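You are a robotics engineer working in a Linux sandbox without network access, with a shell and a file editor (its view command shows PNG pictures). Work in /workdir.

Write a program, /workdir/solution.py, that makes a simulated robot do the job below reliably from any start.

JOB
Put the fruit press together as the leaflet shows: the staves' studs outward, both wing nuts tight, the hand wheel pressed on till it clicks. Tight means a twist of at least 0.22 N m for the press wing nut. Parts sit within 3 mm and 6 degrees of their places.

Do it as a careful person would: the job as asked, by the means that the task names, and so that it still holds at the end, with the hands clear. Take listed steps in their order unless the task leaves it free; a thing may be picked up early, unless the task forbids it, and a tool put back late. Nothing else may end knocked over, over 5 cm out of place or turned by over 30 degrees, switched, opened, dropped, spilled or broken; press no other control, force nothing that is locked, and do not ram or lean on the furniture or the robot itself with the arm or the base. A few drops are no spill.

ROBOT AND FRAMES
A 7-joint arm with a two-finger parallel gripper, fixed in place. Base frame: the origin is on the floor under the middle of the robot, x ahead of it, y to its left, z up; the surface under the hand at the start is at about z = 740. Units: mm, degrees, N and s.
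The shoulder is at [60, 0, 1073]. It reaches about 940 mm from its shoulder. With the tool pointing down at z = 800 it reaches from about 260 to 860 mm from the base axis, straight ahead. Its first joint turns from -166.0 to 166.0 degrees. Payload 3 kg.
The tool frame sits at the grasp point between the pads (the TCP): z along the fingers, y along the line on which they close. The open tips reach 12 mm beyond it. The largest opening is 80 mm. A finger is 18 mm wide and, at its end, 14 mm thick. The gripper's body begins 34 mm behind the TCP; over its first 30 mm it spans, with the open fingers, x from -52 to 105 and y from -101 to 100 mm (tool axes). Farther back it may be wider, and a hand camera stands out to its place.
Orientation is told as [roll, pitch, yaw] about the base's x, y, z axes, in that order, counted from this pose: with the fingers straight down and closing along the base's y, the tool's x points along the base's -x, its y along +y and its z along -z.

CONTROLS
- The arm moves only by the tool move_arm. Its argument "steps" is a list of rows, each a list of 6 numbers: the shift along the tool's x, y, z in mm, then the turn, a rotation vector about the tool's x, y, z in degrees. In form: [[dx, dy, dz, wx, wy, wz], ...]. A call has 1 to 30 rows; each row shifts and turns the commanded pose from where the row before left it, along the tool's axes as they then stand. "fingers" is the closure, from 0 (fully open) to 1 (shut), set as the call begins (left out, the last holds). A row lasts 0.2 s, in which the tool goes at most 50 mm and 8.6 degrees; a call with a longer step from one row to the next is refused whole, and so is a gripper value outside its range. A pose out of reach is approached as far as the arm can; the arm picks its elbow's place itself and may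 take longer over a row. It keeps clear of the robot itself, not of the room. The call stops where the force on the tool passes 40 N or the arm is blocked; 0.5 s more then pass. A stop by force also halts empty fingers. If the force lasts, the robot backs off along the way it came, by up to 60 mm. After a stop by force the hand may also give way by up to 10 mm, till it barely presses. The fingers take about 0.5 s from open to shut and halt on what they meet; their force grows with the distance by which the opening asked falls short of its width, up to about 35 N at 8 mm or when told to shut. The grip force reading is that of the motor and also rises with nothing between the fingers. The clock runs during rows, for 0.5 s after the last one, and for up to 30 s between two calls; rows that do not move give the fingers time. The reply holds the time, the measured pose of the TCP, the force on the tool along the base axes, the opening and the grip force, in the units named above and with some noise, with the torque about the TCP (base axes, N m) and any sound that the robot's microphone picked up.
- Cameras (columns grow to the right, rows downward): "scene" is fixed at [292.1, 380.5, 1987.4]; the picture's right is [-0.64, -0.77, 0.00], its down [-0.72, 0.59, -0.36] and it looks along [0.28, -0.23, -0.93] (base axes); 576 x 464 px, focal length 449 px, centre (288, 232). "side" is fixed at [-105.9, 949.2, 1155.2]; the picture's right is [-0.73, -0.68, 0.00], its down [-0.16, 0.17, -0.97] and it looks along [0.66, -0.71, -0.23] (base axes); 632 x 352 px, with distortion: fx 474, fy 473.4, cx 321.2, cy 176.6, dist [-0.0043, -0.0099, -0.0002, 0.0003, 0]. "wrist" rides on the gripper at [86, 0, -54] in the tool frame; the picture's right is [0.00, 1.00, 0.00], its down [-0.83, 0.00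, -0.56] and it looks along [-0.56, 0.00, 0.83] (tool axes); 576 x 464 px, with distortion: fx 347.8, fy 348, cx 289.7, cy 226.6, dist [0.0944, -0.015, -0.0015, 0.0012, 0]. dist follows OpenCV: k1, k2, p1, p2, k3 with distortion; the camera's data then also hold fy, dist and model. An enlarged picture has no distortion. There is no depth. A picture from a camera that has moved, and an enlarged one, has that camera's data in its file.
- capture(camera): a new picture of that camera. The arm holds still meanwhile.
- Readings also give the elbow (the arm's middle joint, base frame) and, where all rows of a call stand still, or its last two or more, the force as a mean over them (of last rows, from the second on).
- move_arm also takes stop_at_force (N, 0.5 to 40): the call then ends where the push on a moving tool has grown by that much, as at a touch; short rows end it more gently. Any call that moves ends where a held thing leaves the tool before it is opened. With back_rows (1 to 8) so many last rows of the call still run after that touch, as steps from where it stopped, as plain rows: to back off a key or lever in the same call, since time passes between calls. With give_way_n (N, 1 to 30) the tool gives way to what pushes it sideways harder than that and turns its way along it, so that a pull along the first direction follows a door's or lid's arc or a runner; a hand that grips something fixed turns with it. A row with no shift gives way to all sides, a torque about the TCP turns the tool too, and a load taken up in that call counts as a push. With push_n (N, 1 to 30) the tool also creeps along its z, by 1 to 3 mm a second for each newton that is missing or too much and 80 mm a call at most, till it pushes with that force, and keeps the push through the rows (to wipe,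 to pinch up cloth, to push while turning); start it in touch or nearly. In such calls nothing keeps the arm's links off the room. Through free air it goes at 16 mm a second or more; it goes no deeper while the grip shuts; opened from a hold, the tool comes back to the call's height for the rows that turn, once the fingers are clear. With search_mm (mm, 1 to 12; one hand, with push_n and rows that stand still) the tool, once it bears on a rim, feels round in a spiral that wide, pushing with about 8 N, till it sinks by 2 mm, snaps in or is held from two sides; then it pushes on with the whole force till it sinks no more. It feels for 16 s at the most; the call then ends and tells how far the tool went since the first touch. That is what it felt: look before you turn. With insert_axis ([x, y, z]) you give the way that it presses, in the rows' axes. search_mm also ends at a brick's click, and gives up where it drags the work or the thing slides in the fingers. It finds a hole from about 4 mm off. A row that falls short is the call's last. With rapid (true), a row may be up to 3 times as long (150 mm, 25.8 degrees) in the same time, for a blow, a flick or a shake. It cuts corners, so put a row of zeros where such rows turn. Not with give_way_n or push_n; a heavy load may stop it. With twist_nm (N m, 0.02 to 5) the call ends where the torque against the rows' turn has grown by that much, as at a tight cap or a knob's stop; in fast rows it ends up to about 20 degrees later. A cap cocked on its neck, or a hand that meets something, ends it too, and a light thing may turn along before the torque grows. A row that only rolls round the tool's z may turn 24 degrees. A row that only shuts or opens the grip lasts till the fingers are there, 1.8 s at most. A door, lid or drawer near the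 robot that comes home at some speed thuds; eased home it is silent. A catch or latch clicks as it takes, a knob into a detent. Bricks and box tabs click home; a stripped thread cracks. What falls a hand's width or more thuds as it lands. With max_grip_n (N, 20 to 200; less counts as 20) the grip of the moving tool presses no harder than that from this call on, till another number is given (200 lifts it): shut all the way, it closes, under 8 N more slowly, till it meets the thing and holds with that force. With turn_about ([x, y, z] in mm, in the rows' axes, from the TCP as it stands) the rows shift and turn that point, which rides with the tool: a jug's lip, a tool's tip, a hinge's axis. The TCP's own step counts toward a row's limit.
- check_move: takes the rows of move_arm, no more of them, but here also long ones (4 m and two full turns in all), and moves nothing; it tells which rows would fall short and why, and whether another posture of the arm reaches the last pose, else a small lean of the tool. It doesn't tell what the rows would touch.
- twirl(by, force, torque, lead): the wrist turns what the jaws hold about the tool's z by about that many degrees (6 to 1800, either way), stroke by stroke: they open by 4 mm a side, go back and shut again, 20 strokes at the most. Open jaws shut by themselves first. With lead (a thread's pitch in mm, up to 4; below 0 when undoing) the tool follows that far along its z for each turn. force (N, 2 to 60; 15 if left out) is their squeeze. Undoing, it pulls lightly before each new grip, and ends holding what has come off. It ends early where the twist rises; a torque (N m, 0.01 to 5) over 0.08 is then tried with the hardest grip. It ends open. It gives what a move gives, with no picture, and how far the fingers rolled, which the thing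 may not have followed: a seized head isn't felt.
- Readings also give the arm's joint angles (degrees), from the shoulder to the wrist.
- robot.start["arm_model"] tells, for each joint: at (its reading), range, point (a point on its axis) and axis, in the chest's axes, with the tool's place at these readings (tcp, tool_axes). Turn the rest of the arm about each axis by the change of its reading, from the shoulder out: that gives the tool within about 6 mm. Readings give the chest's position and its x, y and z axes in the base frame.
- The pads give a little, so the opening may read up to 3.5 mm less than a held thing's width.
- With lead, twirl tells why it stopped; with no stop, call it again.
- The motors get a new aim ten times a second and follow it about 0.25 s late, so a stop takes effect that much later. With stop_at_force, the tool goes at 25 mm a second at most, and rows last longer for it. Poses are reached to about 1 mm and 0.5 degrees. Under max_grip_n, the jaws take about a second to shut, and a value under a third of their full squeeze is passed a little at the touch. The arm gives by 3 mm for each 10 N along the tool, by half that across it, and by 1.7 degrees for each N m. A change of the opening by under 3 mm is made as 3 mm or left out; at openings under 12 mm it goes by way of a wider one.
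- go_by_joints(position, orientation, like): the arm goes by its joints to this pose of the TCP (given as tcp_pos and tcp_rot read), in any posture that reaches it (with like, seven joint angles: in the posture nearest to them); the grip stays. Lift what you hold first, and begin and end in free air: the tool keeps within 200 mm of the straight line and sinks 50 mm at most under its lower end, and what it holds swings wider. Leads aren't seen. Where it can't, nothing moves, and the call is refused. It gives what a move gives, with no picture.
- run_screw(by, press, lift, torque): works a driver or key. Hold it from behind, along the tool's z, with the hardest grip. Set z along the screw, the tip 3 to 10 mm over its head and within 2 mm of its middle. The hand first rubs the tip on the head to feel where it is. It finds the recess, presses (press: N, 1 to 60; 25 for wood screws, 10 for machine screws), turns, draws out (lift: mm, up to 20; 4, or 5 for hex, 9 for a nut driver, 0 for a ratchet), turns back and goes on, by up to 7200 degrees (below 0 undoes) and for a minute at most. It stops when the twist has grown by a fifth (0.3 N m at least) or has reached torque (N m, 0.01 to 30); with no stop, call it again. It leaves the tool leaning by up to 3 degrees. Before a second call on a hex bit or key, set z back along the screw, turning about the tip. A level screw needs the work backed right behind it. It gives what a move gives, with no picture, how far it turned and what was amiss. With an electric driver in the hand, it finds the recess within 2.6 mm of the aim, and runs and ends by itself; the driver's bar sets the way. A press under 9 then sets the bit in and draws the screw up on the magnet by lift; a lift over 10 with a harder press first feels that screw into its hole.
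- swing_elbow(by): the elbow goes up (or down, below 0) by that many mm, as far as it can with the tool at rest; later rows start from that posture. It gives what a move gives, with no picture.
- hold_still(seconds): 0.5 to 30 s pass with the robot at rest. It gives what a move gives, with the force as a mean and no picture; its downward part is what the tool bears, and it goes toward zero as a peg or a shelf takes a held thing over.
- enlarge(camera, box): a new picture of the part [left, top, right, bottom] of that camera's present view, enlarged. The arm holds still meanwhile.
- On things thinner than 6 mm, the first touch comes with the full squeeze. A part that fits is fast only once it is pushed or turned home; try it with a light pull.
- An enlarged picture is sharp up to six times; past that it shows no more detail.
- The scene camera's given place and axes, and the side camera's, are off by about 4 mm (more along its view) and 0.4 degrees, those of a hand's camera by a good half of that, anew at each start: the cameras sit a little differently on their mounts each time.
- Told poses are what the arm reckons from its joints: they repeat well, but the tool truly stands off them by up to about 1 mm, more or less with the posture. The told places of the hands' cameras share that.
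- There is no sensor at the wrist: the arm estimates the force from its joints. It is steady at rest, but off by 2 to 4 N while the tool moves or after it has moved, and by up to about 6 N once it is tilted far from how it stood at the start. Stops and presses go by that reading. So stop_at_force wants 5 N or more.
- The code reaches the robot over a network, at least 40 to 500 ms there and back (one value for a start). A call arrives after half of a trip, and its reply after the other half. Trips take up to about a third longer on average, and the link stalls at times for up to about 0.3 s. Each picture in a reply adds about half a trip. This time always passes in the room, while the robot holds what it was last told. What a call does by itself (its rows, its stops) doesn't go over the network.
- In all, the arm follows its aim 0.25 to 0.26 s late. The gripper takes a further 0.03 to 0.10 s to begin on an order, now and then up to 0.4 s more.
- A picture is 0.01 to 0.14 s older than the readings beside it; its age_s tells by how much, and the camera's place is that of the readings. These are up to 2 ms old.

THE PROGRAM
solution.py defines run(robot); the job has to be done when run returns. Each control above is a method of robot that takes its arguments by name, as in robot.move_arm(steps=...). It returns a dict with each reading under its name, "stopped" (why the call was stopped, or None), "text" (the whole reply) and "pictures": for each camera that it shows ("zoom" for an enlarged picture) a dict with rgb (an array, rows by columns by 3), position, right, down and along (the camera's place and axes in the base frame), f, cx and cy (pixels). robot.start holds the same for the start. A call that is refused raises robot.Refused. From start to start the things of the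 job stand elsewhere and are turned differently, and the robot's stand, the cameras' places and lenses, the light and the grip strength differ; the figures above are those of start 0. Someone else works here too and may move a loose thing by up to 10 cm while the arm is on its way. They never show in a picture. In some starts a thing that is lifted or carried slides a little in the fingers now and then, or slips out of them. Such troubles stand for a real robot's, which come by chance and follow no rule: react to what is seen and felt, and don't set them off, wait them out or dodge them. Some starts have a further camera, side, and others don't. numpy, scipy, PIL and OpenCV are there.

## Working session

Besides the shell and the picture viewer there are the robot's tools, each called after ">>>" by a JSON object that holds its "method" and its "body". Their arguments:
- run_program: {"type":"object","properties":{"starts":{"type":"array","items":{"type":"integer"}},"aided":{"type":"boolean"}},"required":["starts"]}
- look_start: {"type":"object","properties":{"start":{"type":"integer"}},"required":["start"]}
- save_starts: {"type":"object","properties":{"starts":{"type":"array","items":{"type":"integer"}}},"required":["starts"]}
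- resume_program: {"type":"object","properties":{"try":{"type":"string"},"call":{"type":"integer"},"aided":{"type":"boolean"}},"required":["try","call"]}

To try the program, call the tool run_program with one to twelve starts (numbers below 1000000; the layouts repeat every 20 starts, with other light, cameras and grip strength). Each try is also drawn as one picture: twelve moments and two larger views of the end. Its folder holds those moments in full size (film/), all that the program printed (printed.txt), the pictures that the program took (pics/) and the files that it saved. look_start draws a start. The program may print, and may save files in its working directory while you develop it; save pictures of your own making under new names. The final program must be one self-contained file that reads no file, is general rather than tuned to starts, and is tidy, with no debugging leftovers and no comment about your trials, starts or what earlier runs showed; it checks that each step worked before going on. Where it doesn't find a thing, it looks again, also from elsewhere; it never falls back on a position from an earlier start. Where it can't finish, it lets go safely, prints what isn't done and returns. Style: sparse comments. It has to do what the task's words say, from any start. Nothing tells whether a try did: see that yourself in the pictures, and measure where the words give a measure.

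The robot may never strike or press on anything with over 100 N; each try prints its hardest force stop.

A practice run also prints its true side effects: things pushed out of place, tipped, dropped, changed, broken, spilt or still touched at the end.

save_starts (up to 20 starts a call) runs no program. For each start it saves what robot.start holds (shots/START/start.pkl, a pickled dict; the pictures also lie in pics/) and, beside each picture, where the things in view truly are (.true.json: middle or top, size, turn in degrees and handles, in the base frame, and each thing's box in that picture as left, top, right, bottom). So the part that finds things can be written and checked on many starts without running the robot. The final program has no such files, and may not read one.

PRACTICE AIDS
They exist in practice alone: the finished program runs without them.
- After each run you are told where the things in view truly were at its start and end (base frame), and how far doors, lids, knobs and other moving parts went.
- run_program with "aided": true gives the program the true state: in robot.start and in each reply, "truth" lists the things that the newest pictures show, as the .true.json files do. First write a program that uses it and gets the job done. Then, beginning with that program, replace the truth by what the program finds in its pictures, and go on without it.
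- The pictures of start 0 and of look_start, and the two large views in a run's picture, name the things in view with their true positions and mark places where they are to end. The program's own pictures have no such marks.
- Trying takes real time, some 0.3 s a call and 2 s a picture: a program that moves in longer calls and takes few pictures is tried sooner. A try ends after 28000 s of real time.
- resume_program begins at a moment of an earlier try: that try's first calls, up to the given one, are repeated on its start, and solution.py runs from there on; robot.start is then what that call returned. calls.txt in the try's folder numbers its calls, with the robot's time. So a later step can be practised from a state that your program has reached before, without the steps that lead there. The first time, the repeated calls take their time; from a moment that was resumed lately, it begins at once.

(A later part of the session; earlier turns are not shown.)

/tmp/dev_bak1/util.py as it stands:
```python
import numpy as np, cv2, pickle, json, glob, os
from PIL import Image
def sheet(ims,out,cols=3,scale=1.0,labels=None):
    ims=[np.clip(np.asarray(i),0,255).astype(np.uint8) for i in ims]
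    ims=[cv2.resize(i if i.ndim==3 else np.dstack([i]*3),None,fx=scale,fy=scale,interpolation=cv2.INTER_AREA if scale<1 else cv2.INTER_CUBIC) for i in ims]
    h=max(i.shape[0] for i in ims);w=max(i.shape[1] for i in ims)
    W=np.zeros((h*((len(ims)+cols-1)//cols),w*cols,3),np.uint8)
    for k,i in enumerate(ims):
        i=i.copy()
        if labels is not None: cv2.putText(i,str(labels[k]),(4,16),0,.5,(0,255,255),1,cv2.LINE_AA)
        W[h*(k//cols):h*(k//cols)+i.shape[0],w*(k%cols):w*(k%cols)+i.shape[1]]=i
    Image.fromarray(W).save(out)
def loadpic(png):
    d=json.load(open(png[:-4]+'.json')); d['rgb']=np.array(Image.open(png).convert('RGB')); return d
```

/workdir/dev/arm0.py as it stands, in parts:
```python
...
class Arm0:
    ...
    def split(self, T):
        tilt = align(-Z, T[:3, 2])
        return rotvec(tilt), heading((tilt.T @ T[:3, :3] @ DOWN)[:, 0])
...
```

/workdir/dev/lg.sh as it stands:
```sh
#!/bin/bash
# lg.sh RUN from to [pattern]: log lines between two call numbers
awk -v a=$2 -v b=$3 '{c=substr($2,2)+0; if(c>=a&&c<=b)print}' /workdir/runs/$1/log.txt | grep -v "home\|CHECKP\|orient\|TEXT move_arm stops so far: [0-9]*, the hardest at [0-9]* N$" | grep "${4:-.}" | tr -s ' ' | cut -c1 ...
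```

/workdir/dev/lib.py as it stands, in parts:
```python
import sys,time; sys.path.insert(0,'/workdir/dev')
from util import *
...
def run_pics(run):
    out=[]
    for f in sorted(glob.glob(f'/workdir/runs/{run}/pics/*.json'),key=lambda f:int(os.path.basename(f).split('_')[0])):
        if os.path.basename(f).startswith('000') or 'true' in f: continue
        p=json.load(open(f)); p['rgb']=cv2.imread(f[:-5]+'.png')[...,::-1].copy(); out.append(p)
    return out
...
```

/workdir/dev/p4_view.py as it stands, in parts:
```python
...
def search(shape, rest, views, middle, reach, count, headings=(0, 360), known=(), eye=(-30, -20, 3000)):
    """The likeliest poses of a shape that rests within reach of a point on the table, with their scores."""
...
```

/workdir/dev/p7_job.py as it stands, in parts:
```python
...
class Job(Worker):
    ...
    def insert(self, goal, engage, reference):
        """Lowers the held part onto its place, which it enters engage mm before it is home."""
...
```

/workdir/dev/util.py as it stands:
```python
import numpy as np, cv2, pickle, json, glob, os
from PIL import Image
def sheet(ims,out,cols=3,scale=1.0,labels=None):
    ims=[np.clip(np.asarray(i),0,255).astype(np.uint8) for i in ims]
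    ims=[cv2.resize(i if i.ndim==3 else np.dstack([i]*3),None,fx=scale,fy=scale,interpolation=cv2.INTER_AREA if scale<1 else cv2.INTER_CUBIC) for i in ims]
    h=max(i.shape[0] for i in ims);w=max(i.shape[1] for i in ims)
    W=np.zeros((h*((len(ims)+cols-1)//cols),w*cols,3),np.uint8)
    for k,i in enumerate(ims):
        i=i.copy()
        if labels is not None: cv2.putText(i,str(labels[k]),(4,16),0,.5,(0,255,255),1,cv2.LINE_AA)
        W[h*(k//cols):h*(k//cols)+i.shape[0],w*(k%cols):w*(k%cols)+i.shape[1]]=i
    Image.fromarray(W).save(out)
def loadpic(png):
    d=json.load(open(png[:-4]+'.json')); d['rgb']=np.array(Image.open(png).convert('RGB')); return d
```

```bash
cd /workdir; for s in 1 4 7; do grep -A1 "in hand" runs/022_start$s/log.txt | grep truth | head -6 | tr -s ' ' | cut -d' ' -f5-10 | tr '\n' '|'; echo; done; echo; N=70 dev/lg.sh 022_start7 440 548 "STEP\|twist\|again\|TEXT\|seated\|IN \|lower\|MOVE" | awk 'NR<34'; grep -c . runs/022_start7/log.txt
```

```text
ring err [ 0.9 -0.3 4.8]|stave err [-0.6 0.4 6.4] tilt|stave err [ 2.6 -1.6 3.6]|stave err [-0.1 0.6 7.1] tilt|stave err [ 0.3 -1.9 3.6]|stave err [1.2 5. 6.5] tilt|
ring err [ 0.5 -1.1 4.1]|stave err [-0. -1.8 5.2] tilt|stave err [-1. -3.4 3. ]|stave err [-0.5 -2.7 3.3] tilt|stave err [0.3 1.2 4.4] tilt|stave err [-1.8 0.8 6.2] tilt|
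ring err [ 0.8 -0.8 0.8]|stave err [ 5.4 -0.2 2.7]|stave err [-0. -1.2 2. ]|stave err [-0.4 -1.3 1.8] tilt|stave err [-0.7 -0.3 1.8] tilt|stave err [ 0.1 -1.5 1.1]|

693 c440 p89 seated yoke 0.67 [ 0.4 -0.7 -1.1] 0.20
693 c440 p89 STEP wing nut 1
696 c443 p90 MOVE wing nut [ 534.8 -155.5 749. ] cost 9.2 w 43 G [ 0. 9.2 16.3] [ 0. -0.9 -0.4] z [-0.3 0.3 -0.9] -> [ 554.8 -185.3 743.4] [ 0. -0.4 0.9]
714 c455 p92 lower 2.87 [0.2 1. 0.3] True
718 c459 p93 MOVE wing nut [ 555.1 -184.2 752.4] cost 4.8 w 43 G [ 0. 0. 25.5] [ 0. 0. -1.] z [ 0. -0. -1.] -> [690.5 -13.1 942.2] [0. 0. 1.]
738 c474 p95 lower 8.07 [-0.6 -1.6 0.6] True
743 c480 p96 lower 0.98 [-4.4 3.1 2.9] False
743 c480 p96 IN wing nut [-0.4 0.2 -0.3]
818 c505 p96 TEXT move_arm stopped in row 13: the held thing left the tool; the commanded pose is now the measured one
818 c505 p96 twist 10 101.90 [0.05, 0.03, 0.07] [-0.2 0.8 0.5]
823 c507 p96 again False 135.40 [0.07, 0.16, 1.83] [ 1.5 -0.7 -0.3]
825 c508 p96 TEXT move_arm stopped in row 3: the held thing left the tool; the commanded pose is now the measured one
831 c510 p96 TEXT move_arm stops so far: 1, the hardest at 41 N / stopped in row 13: the force on the tool passed its limit at 41 N (the readings are from after the stop); the commanded pose
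831 c510 p96 twist 11 99.40 [0.07, 0.02, 0.17] [-6.1 -0.8 -0.3]
832 c511 p96 TEXT move_arm stops so far: 1, the hardest at 41 N / stopped in row 1: the held thing left the tool; the commanded pose is now the measured one
834 c512 p96 TEXT move_arm stops so far: 2, the hardest at 41 N / stopped in row 3: the force on the tool passed its limit at 41 N (the readings are from after the stop); the commanded pose 
834 c512 p96 again False 100.80 [-0.11, 0.06, 0.24] [-4.4 5. 0.3]
836 c514 p96 TEXT move_arm stops so far: 3, the hardest at 56 N / stopped in row 2: the force on the tool passed its limit at 56 N (the readings are from after the stop); the commanded pose 
838 c516 p96 TEXT move_arm stops so far: 4, the hardest at 56 N / stopped in row 2: the force on the tool passed its limit at 55 N (the readings are from after the stop); the commanded pose 
839 c517 p96 TEXT move_arm stops so far: 5, the hardest at 56 N / stopped in row 3: the force on the tool passed its limit at 42 N (the readings are from after the stop); the commanded pose 
839 c517 p96 twist 13 102.70 [-0.18, 0.03, 0.36] [-8.2 5. 1.8]
840 c518 p96 TEXT move_arm stops so far: 6, the hardest at 56 N / stopped in row 2: the force on the tool passed its limit at 44 N (the readings are from after the stop); the commanded pose 
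841 c519 p96 TEXT move_arm stops so far: 7, the hardest at 56 N / stopped in row 3: the force on the tool passed its limit at 44 N (the readings are from after the stop); the commanded pose 
841 c519 p96 again False 102.70 [0.16, -0.05, 0.22] [-11.2 5. 2.1]
842 c520 p96 TEXT move_arm stops so far: 8, the hardest at 56 N / stopped in row 2: the force on the tool passed its limit at 45 N (the readings are from after the stop); the commanded pose 
843 c521 p96 TEXT move_arm stops so far: 9, the hardest at 56 N / stopped in row 2: the force on the tool passed its limit at 50 N (the readings are from after the stop); the commanded pose 
844 c522 p96 TEXT move_arm stops so far: 10, the hardest at 56 N / stopped in row 2: the force on the tool passed its limit at 40 N (the readings are from after the stop); the commanded pose
844 c522 p96 twist 14 103.60 [-0.15, 0.2, 0.13] [-5. 3.4 1.9]
845 c523 p96 TEXT move_arm stops so far: 11, the hardest at 56 N / stopped in row 2: the force on the tool passed its limit at 42 N (the readings are from after the stop); the commanded pose
846 c524 p96 TEXT move_arm stops so far: 12, the hardest at 56 N / stopped in row 2: the force on the tool passed its limit at 52 N (the readings are from after the stop); the commanded pose
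846 c524 p96 again False 104.30 [0.07, 0.19, 0.15] [-7.8 3.7 2.7]
847 c525 p96 TEXT move_arm stops so far: 13, the hardest at 56 N / stopped in row 2: the force on the tool passed its limit at 46 N (the readings are from after the stop); the commanded pose
848 c526 p96 TEXT move_arm stops so far: 14, the hardest at 57 N / stopped in row 2: the force on the tool passed its limit at 57 N (the readings are from after the stop); the commanded pose
453
```

```bash
cd /workdir; ls runs/022_start7/film; W=330 N=8 dev/lg.sh 022_start7 510 516 TEXT; python3 -c "
import cv2,glob
f=sorted(glob.glob('/workdir/runs/022_start7/film/*'))
a=cv2.imread('/workdir/runs/022_start7/film.png'); print(a.shape); cv2.imwrite('/tmp/a.png',a[600:])"
```

```text
00_0s.png
01_48s.png
02_84s.png
03_114s.png
04_163s.png
05_209s.png
06_287s.png
07_358s.png
08_495s.png
09_618s.png
10_808s.png
11_872s.png
831 c510 p96 TEXT move_arm stops so far: 1, the hardest at 41 N / stopped in row 13: the force on the tool passed its limit at 41 N (the readings are from after the stop); the commanded pose is now the measured one
832 c511 p96 TEXT move_arm stops so far: 1, the hardest at 41 N / stopped in row 1: the held thing left the tool; the commanded pose is now the measured one
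834 c512 p96 TEXT move_arm stops so far: 2, the hardest at 41 N / stopped in row 3: the force on the tool passed its limit at 41 N (the readings are from after the stop); the commanded pose is now the measured one
836 c514 p96 TEXT move_arm stops so far: 3, the hardest at 56 N / stopped in row 2: the force on the tool passed its limit at 56 N (the readings are from after the stop); the commanded pose is now the measured one
838 c516 p96 TEXT move_arm stops so far: 4, the hardest at 56 N / stopped in row 2: the force on the tool passed its limit at 55 N (the readings are from after the stop); the commanded pose is now the measured one
(1000, 1280, 3)
```

View /tmp/a.png

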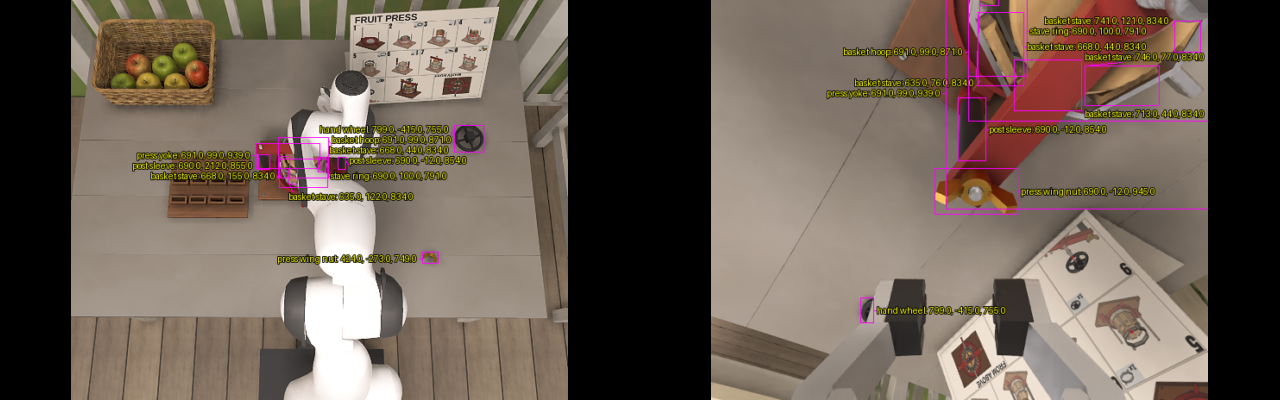

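```bash
cd /workdir; cat > /tmp/o.py <<'EOF'
import sys,re
for run in sys.argv[1:]:
    L=open(f'/workdir/runs/{run}/log.txt').read().splitlines(); out=[]
    for i,l in enumerate(L):
        if ' orient ' in l:
            t=next((m for m in L[i+1:i+3] if 'truth stave' in m),None)
            if not t: continue
            m=re.search(r'tilt ([\d.]+)/(\d+) yaw (\S+)',t); a,b,y=map(float,m.groups())
            bad=abs(y)>60 or abs(a-b)>60
            out.append('%s%s:%s%s'%('**' if bad else '',l.split()[2],'S' if b<30 else 'U' if b>150 else 'L',' %s y%d t%d/%d'%(l.split('orient')[1].replace(' ',''),y,a,b) if bad else ''))
    print(run,' '.join(out))
EOF
python3 /tmp/o.py 022_start{0,1,4,6,7}
```

```text
022_start0 p32:S p33:S p36:L p37:L p42:L p43:L p44:L p45:L
022_start1 p16:S p17:S p23:L p24:L p26:S p29:L p30:L **p32:S [0.80.80.50.5] y-179 t0/0 **p33:S [0.90.80.70.6] y180 t0/0 p39:L p40:L p42:S p45:L **p46:L [0.70.70.50.5] y-179 t94/86 **p47:L [0.70.60.50.5] y-179 t94/86 **p49:U [0.80.80.70.6] y0 t0/180 **p50:U [0.80.70.60.6] y0 t0/180 p56:L p57:L p59:L p60:L p62:S p65:L p66:L p67:L p68:L p69:L p70:L **p71:L [0.50.40.30.3] y-179 t89/91 p73:L p75:L p76:L p81:L p82:L p84:L p85:L p88:L p89:L **p91:S [0.90.70.60.5] y180 t0/0 **p92:S [0.90.80.70.5] y-179 t0/0 **p98:L [0.50.50.40.3] y-179 t89/91 p100:L p101:L p105:L p106:L **p108:S [0.90.80.70.6] y-179 t0/0 **p109:S [0.90.70.70.5] y-179 t1/0 p117:S p118:S p121:L p122:L p124:S
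022_start4 p16:S p17:S p20:L **p21:L [0.80.80.60.6] y-179 t93/86 **p22:L [0.70.70.60.5] y-179 t94/86 p27:L p28:L p31:L **p32:L [0.70.70.50.5] y180 t94/86 **p33:L [0.70.70.50.5] y179 t94/86 p35:U p36:L p37:L p39:L **p40:L [0.70.60.50.4] y-179 t99/81 **p41:L [0.60.60.40.4] y-179 t97/81 p46:L p47:L p49:S p52:L p53:L p55:S p58:U p59:L p60:L **p62:S [0.80.70.70.6] y-179 t0/0 **p63:S [0.90.70.70.5] y-179 t0/0 **p66:U [0.80.80.70.6] y179 t0/180 p67:U p68:U p72:L p73:L **p75:S [0.80.80.70.6] y179 t0/0 **p76:S [0.80.80.70.5] y179 t0/0 p82:L p86:L p87:L **p88:L [0.70.60.60.5] y-178 t82/98 p89:L p93:L p99:L p100:L p102:S
022_start6 p16:S p17:S p19:S p21:S p23:S p25:S p27:S p29:S p31:S p33:S p35:S p37:S p39:S p41:S p43:S p45:S p47:S
022_start7 **p16:S [0.90.70.70.6] y179 t0/0 **p17:S [0.90.80.70.6] y179 t0/0 p20:L p21:L p23:S p26:L p27:L p29:S p32:L p33:L p35:S p38:L p39:L p41:L p42:L p44:S p47:L p48:L p50:L p51:L p53:S p56:L p57:L p59:L p60:L p62:S p65:L p66:L p68:L p69:L p71:S
```

```bash
cd /workdir; cat > /tmp/pp2.py <<'EOF'
import sys; sys.path.insert(0,'/workdir/dev')
from lib import *
ims=[]
for a in sys.argv[2:]:
    run,ids=a.split(':'); P=run_pics(run)
    for i in ids.split(','):
        im=cv2.resize(P[int(i)-1]['rgb'],None,fx=float(sys.argv[1]),fy=float(sys.argv[1]),interpolation=cv2.INTER_AREA); im=cv2.resize(im,(int(576*float(sys.argv[1])),int(464*float(sys.argv[1]))))
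        cv2.putText(im,run[-7:]+' '+i,(3,14),0,0.5,(255,255,0),1); ims.append(im)
n=int(1300//ims[0].shape[1])
while len(ims)%n: ims.append(ims[0]*0)
cv2.imwrite('/tmp/a.png',np.vstack([np.hstack(ims[i:i+n]) for i in range(0,len(ims),n)])[...,::-1])
EOF
cp /tmp/pp2.py dev/pp2.py; python3 dev/pp2.py 0.55 022_start7:16,17,18,19 022_start1:32,33,46,47,91,92,108,109 022_start4:21,22,40,41
```

```text
(no output)
```

View /tmp/a.png

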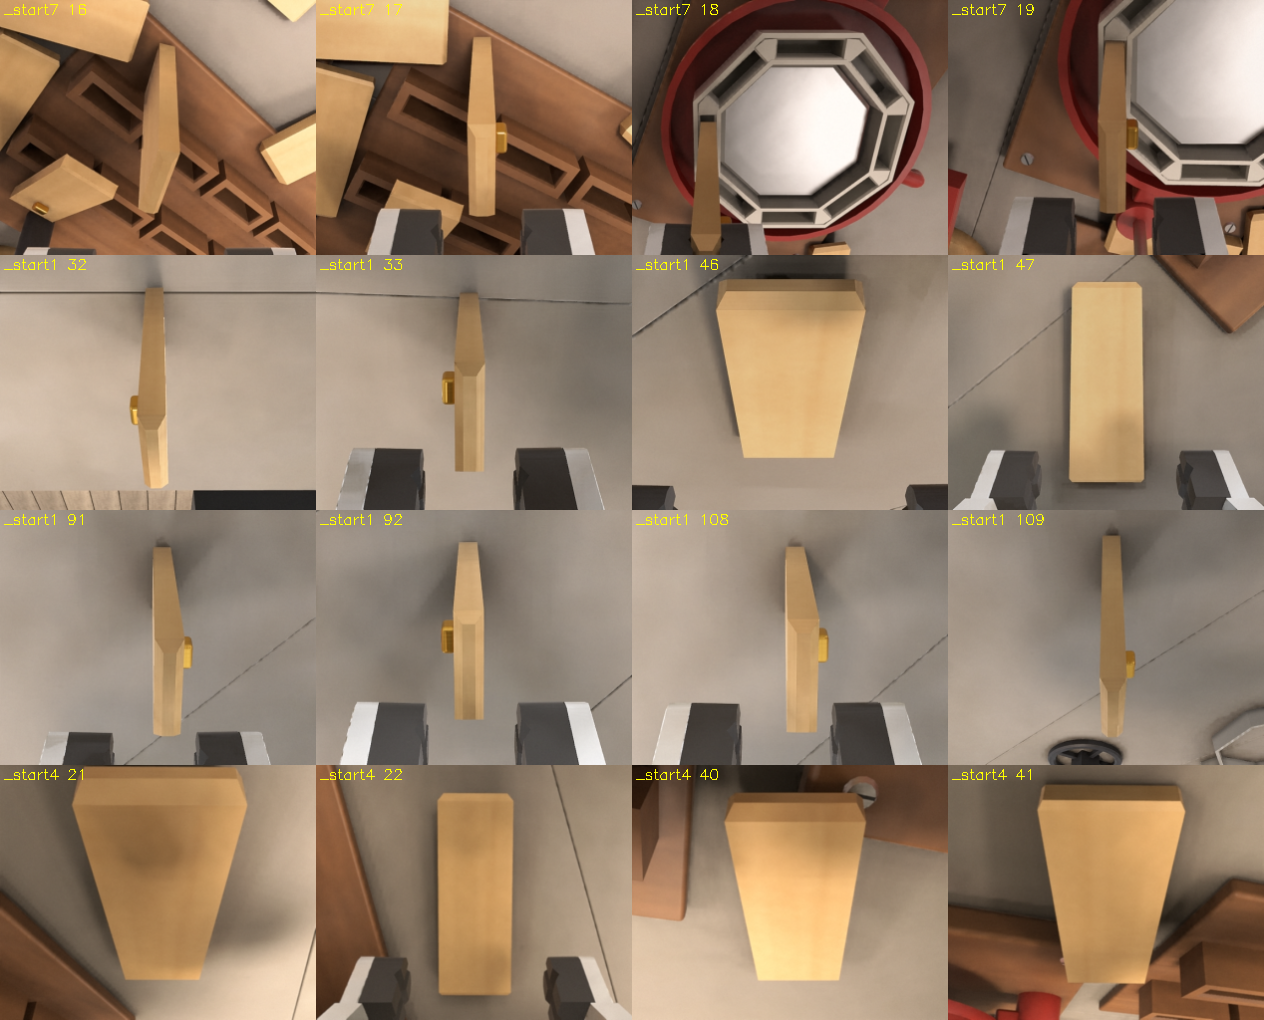

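```bash
cd /workdir; N=40 W=170 dev/lg.sh 022_start1 595 735 "STEP\|TEXT\|seated\|IN \|lower\|MOVE\|target\|truth yoke\|truth hoop"; echo; N=36 W=170 dev/lg.sh 022_start4 480 735 "STEP\|TEXT\|DRAG\|dragged\|MOVE\|LOST\|replan\|gripped\|down"
```

```text
940 c602 p125 target ring 0.76 [-0.4 0.7 -0.7] [-0. 0. -0.2]
945 c606 p125 lower 1.77 [-0.7 1.7 4.4] False
945 c606 p125 IN stave [0.2 0.7 0.1]
947 c609 p126 seated stave 0.78 [ 0.1 0.4 -0.8] 0.20
947 c609 p126 STEP hoop
952 c612 p127 truth hoop err [ 0.5 -0. 4. ] tilt 0.2/0 yaw -90.1
952 c612 p127 MOVE hoop [ 800.5 -248. 753. ] cost 6.4 w 7.60 G [84. 0. 17.4] [ 0.5 0. -0.9] z [-0. 0.5 -0.9] -> [690.3 1.1 867.2] [-0. -0. 1.]
955 c615 p128 truth hoop err [ 0.6 -0. 4. ] tilt 0.2/0 yaw -90.1
967 c622 p129 truth hoop err [0.7 0.9 3.8] tilt 0.6/0 yaw -90.0
967 c622 p129 target press 0.65 [ 0.6 -0. -0.2] [-0. -0. -0.1]
972 c626 p129 lower 0.29 [ 2.2 0.5 -1. ] False
972 c626 p129 IN hoop [-0.1 -0.7 -0.7]
974 c629 p130 seated hoop 0.73 [ 0.1 -0.1 -0.8] 0.41
974 c629 p130 truth hoop err [1.3 1.1 5.2] tilt 0.2/0 yaw -89.9
974 c629 p130 STEP sleeve 1
974 c629 p130 MOVE sleeve [415.9 257.8 802.5] cost 4.7 w 22 G [ 0. 0. 128.] [ 0. 0. -1.] z [ 0. 0. -1.] -> [ 690.7 -110.8 798. ] [-0. -0. 1.]
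991 c639 p132 target press 0.62 [-0.9 0.1 -0. ] [-0. 0. 0.]
1008 c644 p132 lower -0.54 [-0.6 -1.5 0.1] False
1008 c644 p132 IN sleeve [ 0.4 -0.5 -1.6]
1010 c647 p133 seated sleeve 0.59 [-0.5 0.2 -1.2] 0.15
1010 c647 p133 STEP sleeve 2
1016 c650 p134 MOVE sleeve [714.1 335.1 815.1] cost 4.0 w 22 G [ 0. 0. 128.] [ 0. 0. -1.] z [ 0. 0. -1.] -> [690.4 113.2 798.2] [-0. -0. 1.]
1029 c660 p136 target press 0.66 [-0.7 -0.3 -0.1] [ 0. 0. -0.1]
1047 c666 p136 lower -1.20 [-5.4 -2.1 3.3] False
1047 c666 p136 IN sleeve [ 0.4 -0. -2.3]
1049 c669 p137 seated sleeve 0.58 [-0.3 -0.3 -1.7] 1.22
1049 c669 p137 STEP yoke
1060 c677 p141 truth yoke err [1.1 1.7 3.7] tilt 0.0/0 yaw 0.1
1060 c677 p141 MOVE yoke [805.1 320.7 792.7] cost 2.4 w 9 G [ 0. -2.4 96.9] [ 0. -0.3 -0.9] z [ 0.3 -0. -0.9] -> [690.3 1.1 896.4] [-0. -0. 1.]
1063 c680 p142 truth yoke err [-0.4 1.4 4.4] tilt 0.1/0 yaw 0.2
1071 c685 p142 TEXT move_arm heard: thud / stopped in row 5: the held thing left the tool; the commanded pose is now the measured one
1078 c691 p145 truth yoke err [0.1 0.7 4. ] tilt 0.2/0 yaw 0.0
1078 c691 p145 MOVE yoke [804.1 321.7 793. ] cost 2.9 w 9 G [ 0. -2.4 96.9] [ 0. -0.3 -0.9] z [ 0.3 0. -0.9] -> [690.3 1.1 896.4] [-0. -0. 1.]
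1082 c694 p146 truth yoke err [-0.7 0.8 4.4] tilt 0.2/0 yaw 0.0
1093 c701 p147 truth yoke err [-1.2 1. 4.9] tilt 0.4/1 yaw 0.1
1093 c701 p147 target press 0.28 [-0.1 0.6 -0.1] [0. 0. 0.]
1097 c705 p147 lower 31.71 [-1.4 -0.9 -1.3] True
1098 c707 p148 truth yoke err [-1.8 1. 4.5] tilt 0.3/0 yaw 0.1
1098 c707 p148 target press 0.26 [ 0. -0.7 -0.1] [-0. 0. -0.1]
1100 c709 p148 lower 31.74 [-0.6 -0.3 -1.3] True

931 c480 p107 DRAG yoke [822.7 387.2 793. ] 2.42 [-32.9 -12. 0. ] [ 0.5 -0. -0.9] True
943 c485 p108 down [ 0.5 0.7 -1.2] [ 0.2 0.6 -0.1] False
944 c486 p108 gripped 8.80 9 37.80 [-0.6 0. -0.3]
954 c491 p109 DRAG yoke [789.9 374.8 793.5] 1.77 [35. 0. 0.] [ 0.3 -0. -0.9] True
964 c496 p110 down [-0.3 0.2 0.3] [-0.5 0.4 0.3] False
966 c497 p110 gripped 8.80 9 37.50 [-0.2 0.1 0.2]
975 c502 p111 DRAG yoke [824.9 374. 793.3] 1.27 [-32.9 12. 0. ] [ 0.3 -0. -0.9] True
988 c507 p112 down [0.3 0.6 0.2] [-0.3 1.4 -1.2] False
989 c508 p112 gripped 8.80 9 37.90 [ 0. 1.1 -0.8]
999 c513 p113 DRAG yoke [792.4 383.5 793.2] 1.68 [ 32.9 -12. 0. ] [ 0.3 -0. -0.9] True
1010 c518 p114 down [-0.7 -0.5 -0.2] [0. 1.3 0.8] False
1012 c519 p114 gripped 8.80 9 38.50 [-0.4 1.4 0.2]
1021 c524 p115 DRAG yoke [825.7 372.7 793.5] 1.26 [-32.9 12. 0. ] [ 0.3 -0. -0.9] True
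1032 c529 p116 down [ 0.3 -0.8 -0.3] [-0.9 0.2 0.3] False
1033 c530 p116 gripped 8.80 9 38.10 [-0.9 0.7 -0.1]
1044 c535 p117 DRAG yoke [792.4 381.5 793.3] 1.67 [ 32.9 -12. 0. ] [ 0.3 -0. -0.9] True
1055 c540 p118 down [-0.2 0.5 -0.3] [-0.9 1.5 -0.4] False
1056 c541 p118 gripped 8.80 9 38.00 [-2.9 2.2 1.1]
1064 c546 p119 DRAG yoke [825.8 369.7 792.9] 1.56 [-26.8 22.5 0. ] [ 0.3 -0. -0.9] True
1076 c551 p120 down [-0.4 -0.6 0.4] [-0.6 1.5 -0.2] False
1078 c552 p120 gripped 8.80 9 38.30 [-1.7 1.8 0.2]
1086 c557 p121 DRAG yoke [799.4 390.3 793.2] 1.19 [ 26.8 -22.5 0. ] [ 0.3 -0. -0.9] True
1096 c562 p122 down [0.1 0.7 0.5] [-0.4 -0.1 -0.9] False
1098 c563 p122 gripped 8.80 9 37.50 [-0.7 -0.1 -0.5]
1107 c568 p123 DRAG yoke [826. 369.1 793.3] 1.52 [-32.9 12. 0. ] [ 0.3 -0. -0.9] True
1118 c573 p124 down [-0.2 0.5 -1.5] [-0.4 0.9 -1.1] False
1120 c574 p124 gripped 8.80 9 37.90 [ 0.5 0.5 -1.5]
1131 c579 p125 DRAG yoke [792. 378.7 793.7] 1.82 [35. 0. 0.] [ 0.3 0. -0.9] True
1141 c584 p126 down [-0.4 0.1 0.8] [ 0.6 0.5 -1. ] False
1142 c585 p126 gripped 8.80 9 38.10 [ 0.5 0.3 -0.4]
1153 c590 p127 DRAG yoke [827.6 378.8 793.5] 1.41 [-32.9 12. 0. ] [ 0.5 0. -0.9] True
1164 c595 p128 down [ 0.4 -0.1 -0.2] [-1. 0.4 -0.6] False
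1166 c596 p128 gripped 8.80 9 37.30 [-1.9 0.3 -0.6]
1177 c601 p129 DRAG yoke [794. 387.2 793.6] 1.79 [ 32.9 -12. 0. ] [ 0.3 0. -0.9] True
1188 c606 p130 down [-0.4 0.2 -0.6] [-0.3 1.2 0. ] False
1189 c607 p130 gripped 8.80 9 38.20 [-0.9 2.3 -0.9]
```

```bash
cd /workdir; ls; ls dev; wc -l dev/p*.py; cat dev/build.py; cat dev/d_base.py; cat dev/ed.py; cat dev/lib.py
```

```text
dev
pics
runs
shots
solution.py
start0
arm0.py
build.py
d_a.py
d_b.py
d_base.py
d_c.py
ed.py
lg.sh
lib.py
lib0.py
meas1.py
meas2.py
meas3.py
meas4.py
measure.py
mont.py
p1_geom.py
p2_parts.py
p2_shape.py
p3_arm.py
p4_view.py
p5_world.py
p6_plan.py
p7_job.py
pp.py
pp2.py
t_collect.py
t_touch.py
util.py
   87 dev/p1_geom.py
   48 dev/p2_parts.py
  133 dev/p2_shape.py
  151 dev/p3_arm.py
  253 dev/p4_view.py
  146 dev/p5_world.py
  357 dev/p6_plan.py
  444 dev/p7_job.py
    6 dev/pp.py
   11 dev/pp2.py
 1636 total
import sys,re
P=['p1_geom','p2_shape','p2_parts','p3_arm','p4_view','p5_world','p6_plan','p7_job']
src='\n\n\n'.join(open(f'/workdir/dev/{n}.py').read().strip('\n') for n in P)+'\n'
if sys.argv[1:]==['final']:
    src=''.join(l for l in src.splitlines(True) if not l.rstrip().endswith('#dev'))
else:
    for n in ['d_base']+sys.argv[1:]: src+='\n'+open(f'/workdir/dev/{n}.py').read()
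compile(src,'solution.py','exec'); open('/workdir/solution.py','w').write(src); print(len(src.splitlines()),'lines')

# ---- dev
import time, pickle, traceback, os
np.set_printoptions(precision=1, suppress=True, linewidth=200)
class Dev: out=None; t0=time.time(); calls=0; clock=0; truth=[]; npic=0; ck=0
def say(*x):
    if Dev.out: print('%.0f c%d p%d'%(Dev.clock,Dev.calls,Dev.npic),*['%.2f'%v if isinstance(v,float) else v for v in x],file=Dev.out,flush=True)
def check(thing):
    c=[t for t in Dev.truth if t['name'].endswith(thing.kind.name)]
    if c:
        t=min(c,key=lambda t:norm(t['centre']-thing.centre))
        say('   truth',thing.kind.name,'err',thing.centre-t['centre'],'tilt %.1f/%s'%(angle_between(thing.T[:3,2],Z),t['tilt']),'yaw %.1f'%wrap(heading(thing.T[:3,0])+180-t['yaw']))
def checkpoint(job):
    Dev.ck+=1
    st=dict(things=[(t.kind.name,t.T,t.placed) for t in job.world.things],bounds=job.world.bounds,error=job.camera.error,table=job.camera.table,start=Dev.start,calls=Dev.calls)
    pickle.dump(st,open('ck%d.pkl'%Dev.calls,'wb')); say('CHECKPOINT',Dev.calls)
class Proxy:
    def __init__(s,r,start=None): s.r=r; s.start=start or r.start; s.Refused=r.Refused; Dev.start={k:(v if k!='pictures' else {'wrist':v['wrist']}) for k,v in s.start.items()}
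    def __getattr__(s,n):
        f=getattr(s.r,n)
        def g(**k):
            d=f(**k); Dev.calls+=1; Dev.clock=d.get('clock',Dev.clock)
            if d.get('pictures'): Dev.npic+=1; t=d.get('truth',[]); Dev.truth=t['things'] if isinstance(t,dict) else t
            extra=[l for l in d['text'].split('\n') if l.split(':')[0] not in ('clock','tcp_pos','tcp_rot','force','wrist_torque','opening','gripper_force','joint angles','elbow','chest position','chest axes','mean force','truth',"joints allow a turn about the tool's z of") and not d.get('pictures')]
            extra=[l for l in extra if 'changed by as much as was asked' not in l and 'so far' not in l]
            if extra: say('   TEXT',n,' / '.join(extra)[:260])
            return d
        return g
def restore(robot,path):
    st=pickle.load(open(path,'rb')); job=Job(Proxy(robot,st['start'])); K={k.name:k for k in LOOSE+[press,rack,leaflet,basket]}
    for n,T,placed in st['things']: job.world.things.append(Thing(K[n],T)); job.world.things[-1].placed=placed
    job.world.bounds,job.camera.error,job.camera.table=st['bounds'],st['error'],st['table']
    job.arm.note(robot.start); Dev.calls=st['calls']; return job
_run=run
def run(robot):
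    Dev.out=open('log.txt','w'); Dev.t0=time.time()
    try: main(robot)
    except Exception: say('EXC',traceback.format_exc()); print('EXC',traceback.format_exc()[-300:])
    say('END',time.time()-Dev.t0)
def main(robot): _run(Proxy(robot))
def edit(f,*pairs):
    p=f'/workdir/dev/{f}.py'; s=open(p).read()
    for a,b in pairs:
        if isinstance(a,tuple):
            i=s.index(a[0]); a=s[i:s.index(a[1],i) if a[1] else None]
        assert a in s,a
        s=s.replace(a,b)
    open(p,'w').write(s)
import sys,time; sys.path.insert(0,'/workdir/dev')
from util import *
def say(*a): pass
def check(*a): pass
PARTS=['p1_geom','p2_shape','p2_parts','p3_arm','p4_view','p5_world','p6_plan','p7_job']
for _n in PARTS:
    _f=f'/workdir/dev/{_n}.py'
    if os.path.exists(_f): exec(compile(open(_f).read(),_f,'exec'))
np.set_printoptions(precision=2,suppress=True,linewidth=170)
STARTS=[0,2,5,8,9,10,11,13,14,16,18,19]
def data(s): return pickle.load(open(f'/workdir/runs/008_start{s}/data.pkl','rb'))
def draw(view,items,k=1,col=(0,255,0),img=None):
    img=np.ascontiguousarray(np.clip(view.rgb,0,255).astype(np.uint8)) if img is None else img
    if k!=1: img=cv2.resize(img,None,fx=k,fy=k,interpolation=cv2.INTER_CUBIC)
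    for sh,T in items:
        uv=view.outline(sh,T,[(a,b) for a,b in items if b is not T])[1]
        for u in (uv+.5)*k-.5: cv2.circle(img,tuple(int(round(c*16)) for c in u),10,col,-1,cv2.LINE_AA,4)
    return img
def reading(T,opening=80):
    return dict(tcp_pos=T[:3,3],tcp_rot=Rotation.from_matrix(T[:3,:3]@DOWN).as_euler('xyz',degrees=True),opening=opening)
def survey_views(d):
    cam=Camera(d['start']); V=[View(cam,80,p) for T,p in d['shots']]; cam.table=table_shade([v.rgb for v in V]); return cam,V
KS={k.name:k for k in LOOSE+[press,rack,leaflet,basket]}
class FakeRobot:
    def __init__(s,start): s.start=start
def offline(s):
    out=pickle.load(open('/tmp/worlds2.pkl','rb')); d=data(s)
    W=World(740.); W.things=[Thing(KS[n],T) for n,T in out[s][1]]
    W.bounds=ConvexHull([t.centre[:2] for t in W.things]).equations
    return W,Arm(FakeRobot(d['start']))
import json,glob
def run_pics(run):
    out=[]
    for f in sorted(glob.glob(f'/workdir/runs/{run}/pics/*.json'),key=lambda f:int(os.path.basename(f).split('_')[0])):
        if os.path.basename(f).startswith('000') or 'true' in f: continue
        p=json.load(open(f)); p['rgb']=cv2.imread(f[:-5]+'.png')[...,::-1].copy(); out.append(p)
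    return out
def run_start(run):
    c=glob.glob(f'/workdir/runs/{run}/ck*.pkl')
    return pickle.load(open(c[0],'rb'))['start'] if c else pickle.load(open('/workdir/shots/%d/start.pkl'%(int(run.split('start')[1])%20),'rb'))
def run_world(run,call=10**6):
    c=max([int(f.split('ck')[-1][:-4]) for f in glob.glob(f'/workdir/runs/{run}/ck*.pkl') if int(f.split('ck')[-1][:-4])<=call])
    st=pickle.load(open(f'/workdir/runs/{run}/ck{c}.pkl','rb')); W=World(740.); W.bounds=st['bounds']
    for n,T,placed in st['things']: W.things.append(Thing(KS[n],T)); W.things[-1].placed=placed
    cam=Camera(st['start']); cam.error,cam.table=st['error'],st['table']; arm=Arm(FakeRobot(st['start']))
    if 'q' in st: arm.q,arm.pose=st['q'],st['pose']
    return W,arm,cam
```

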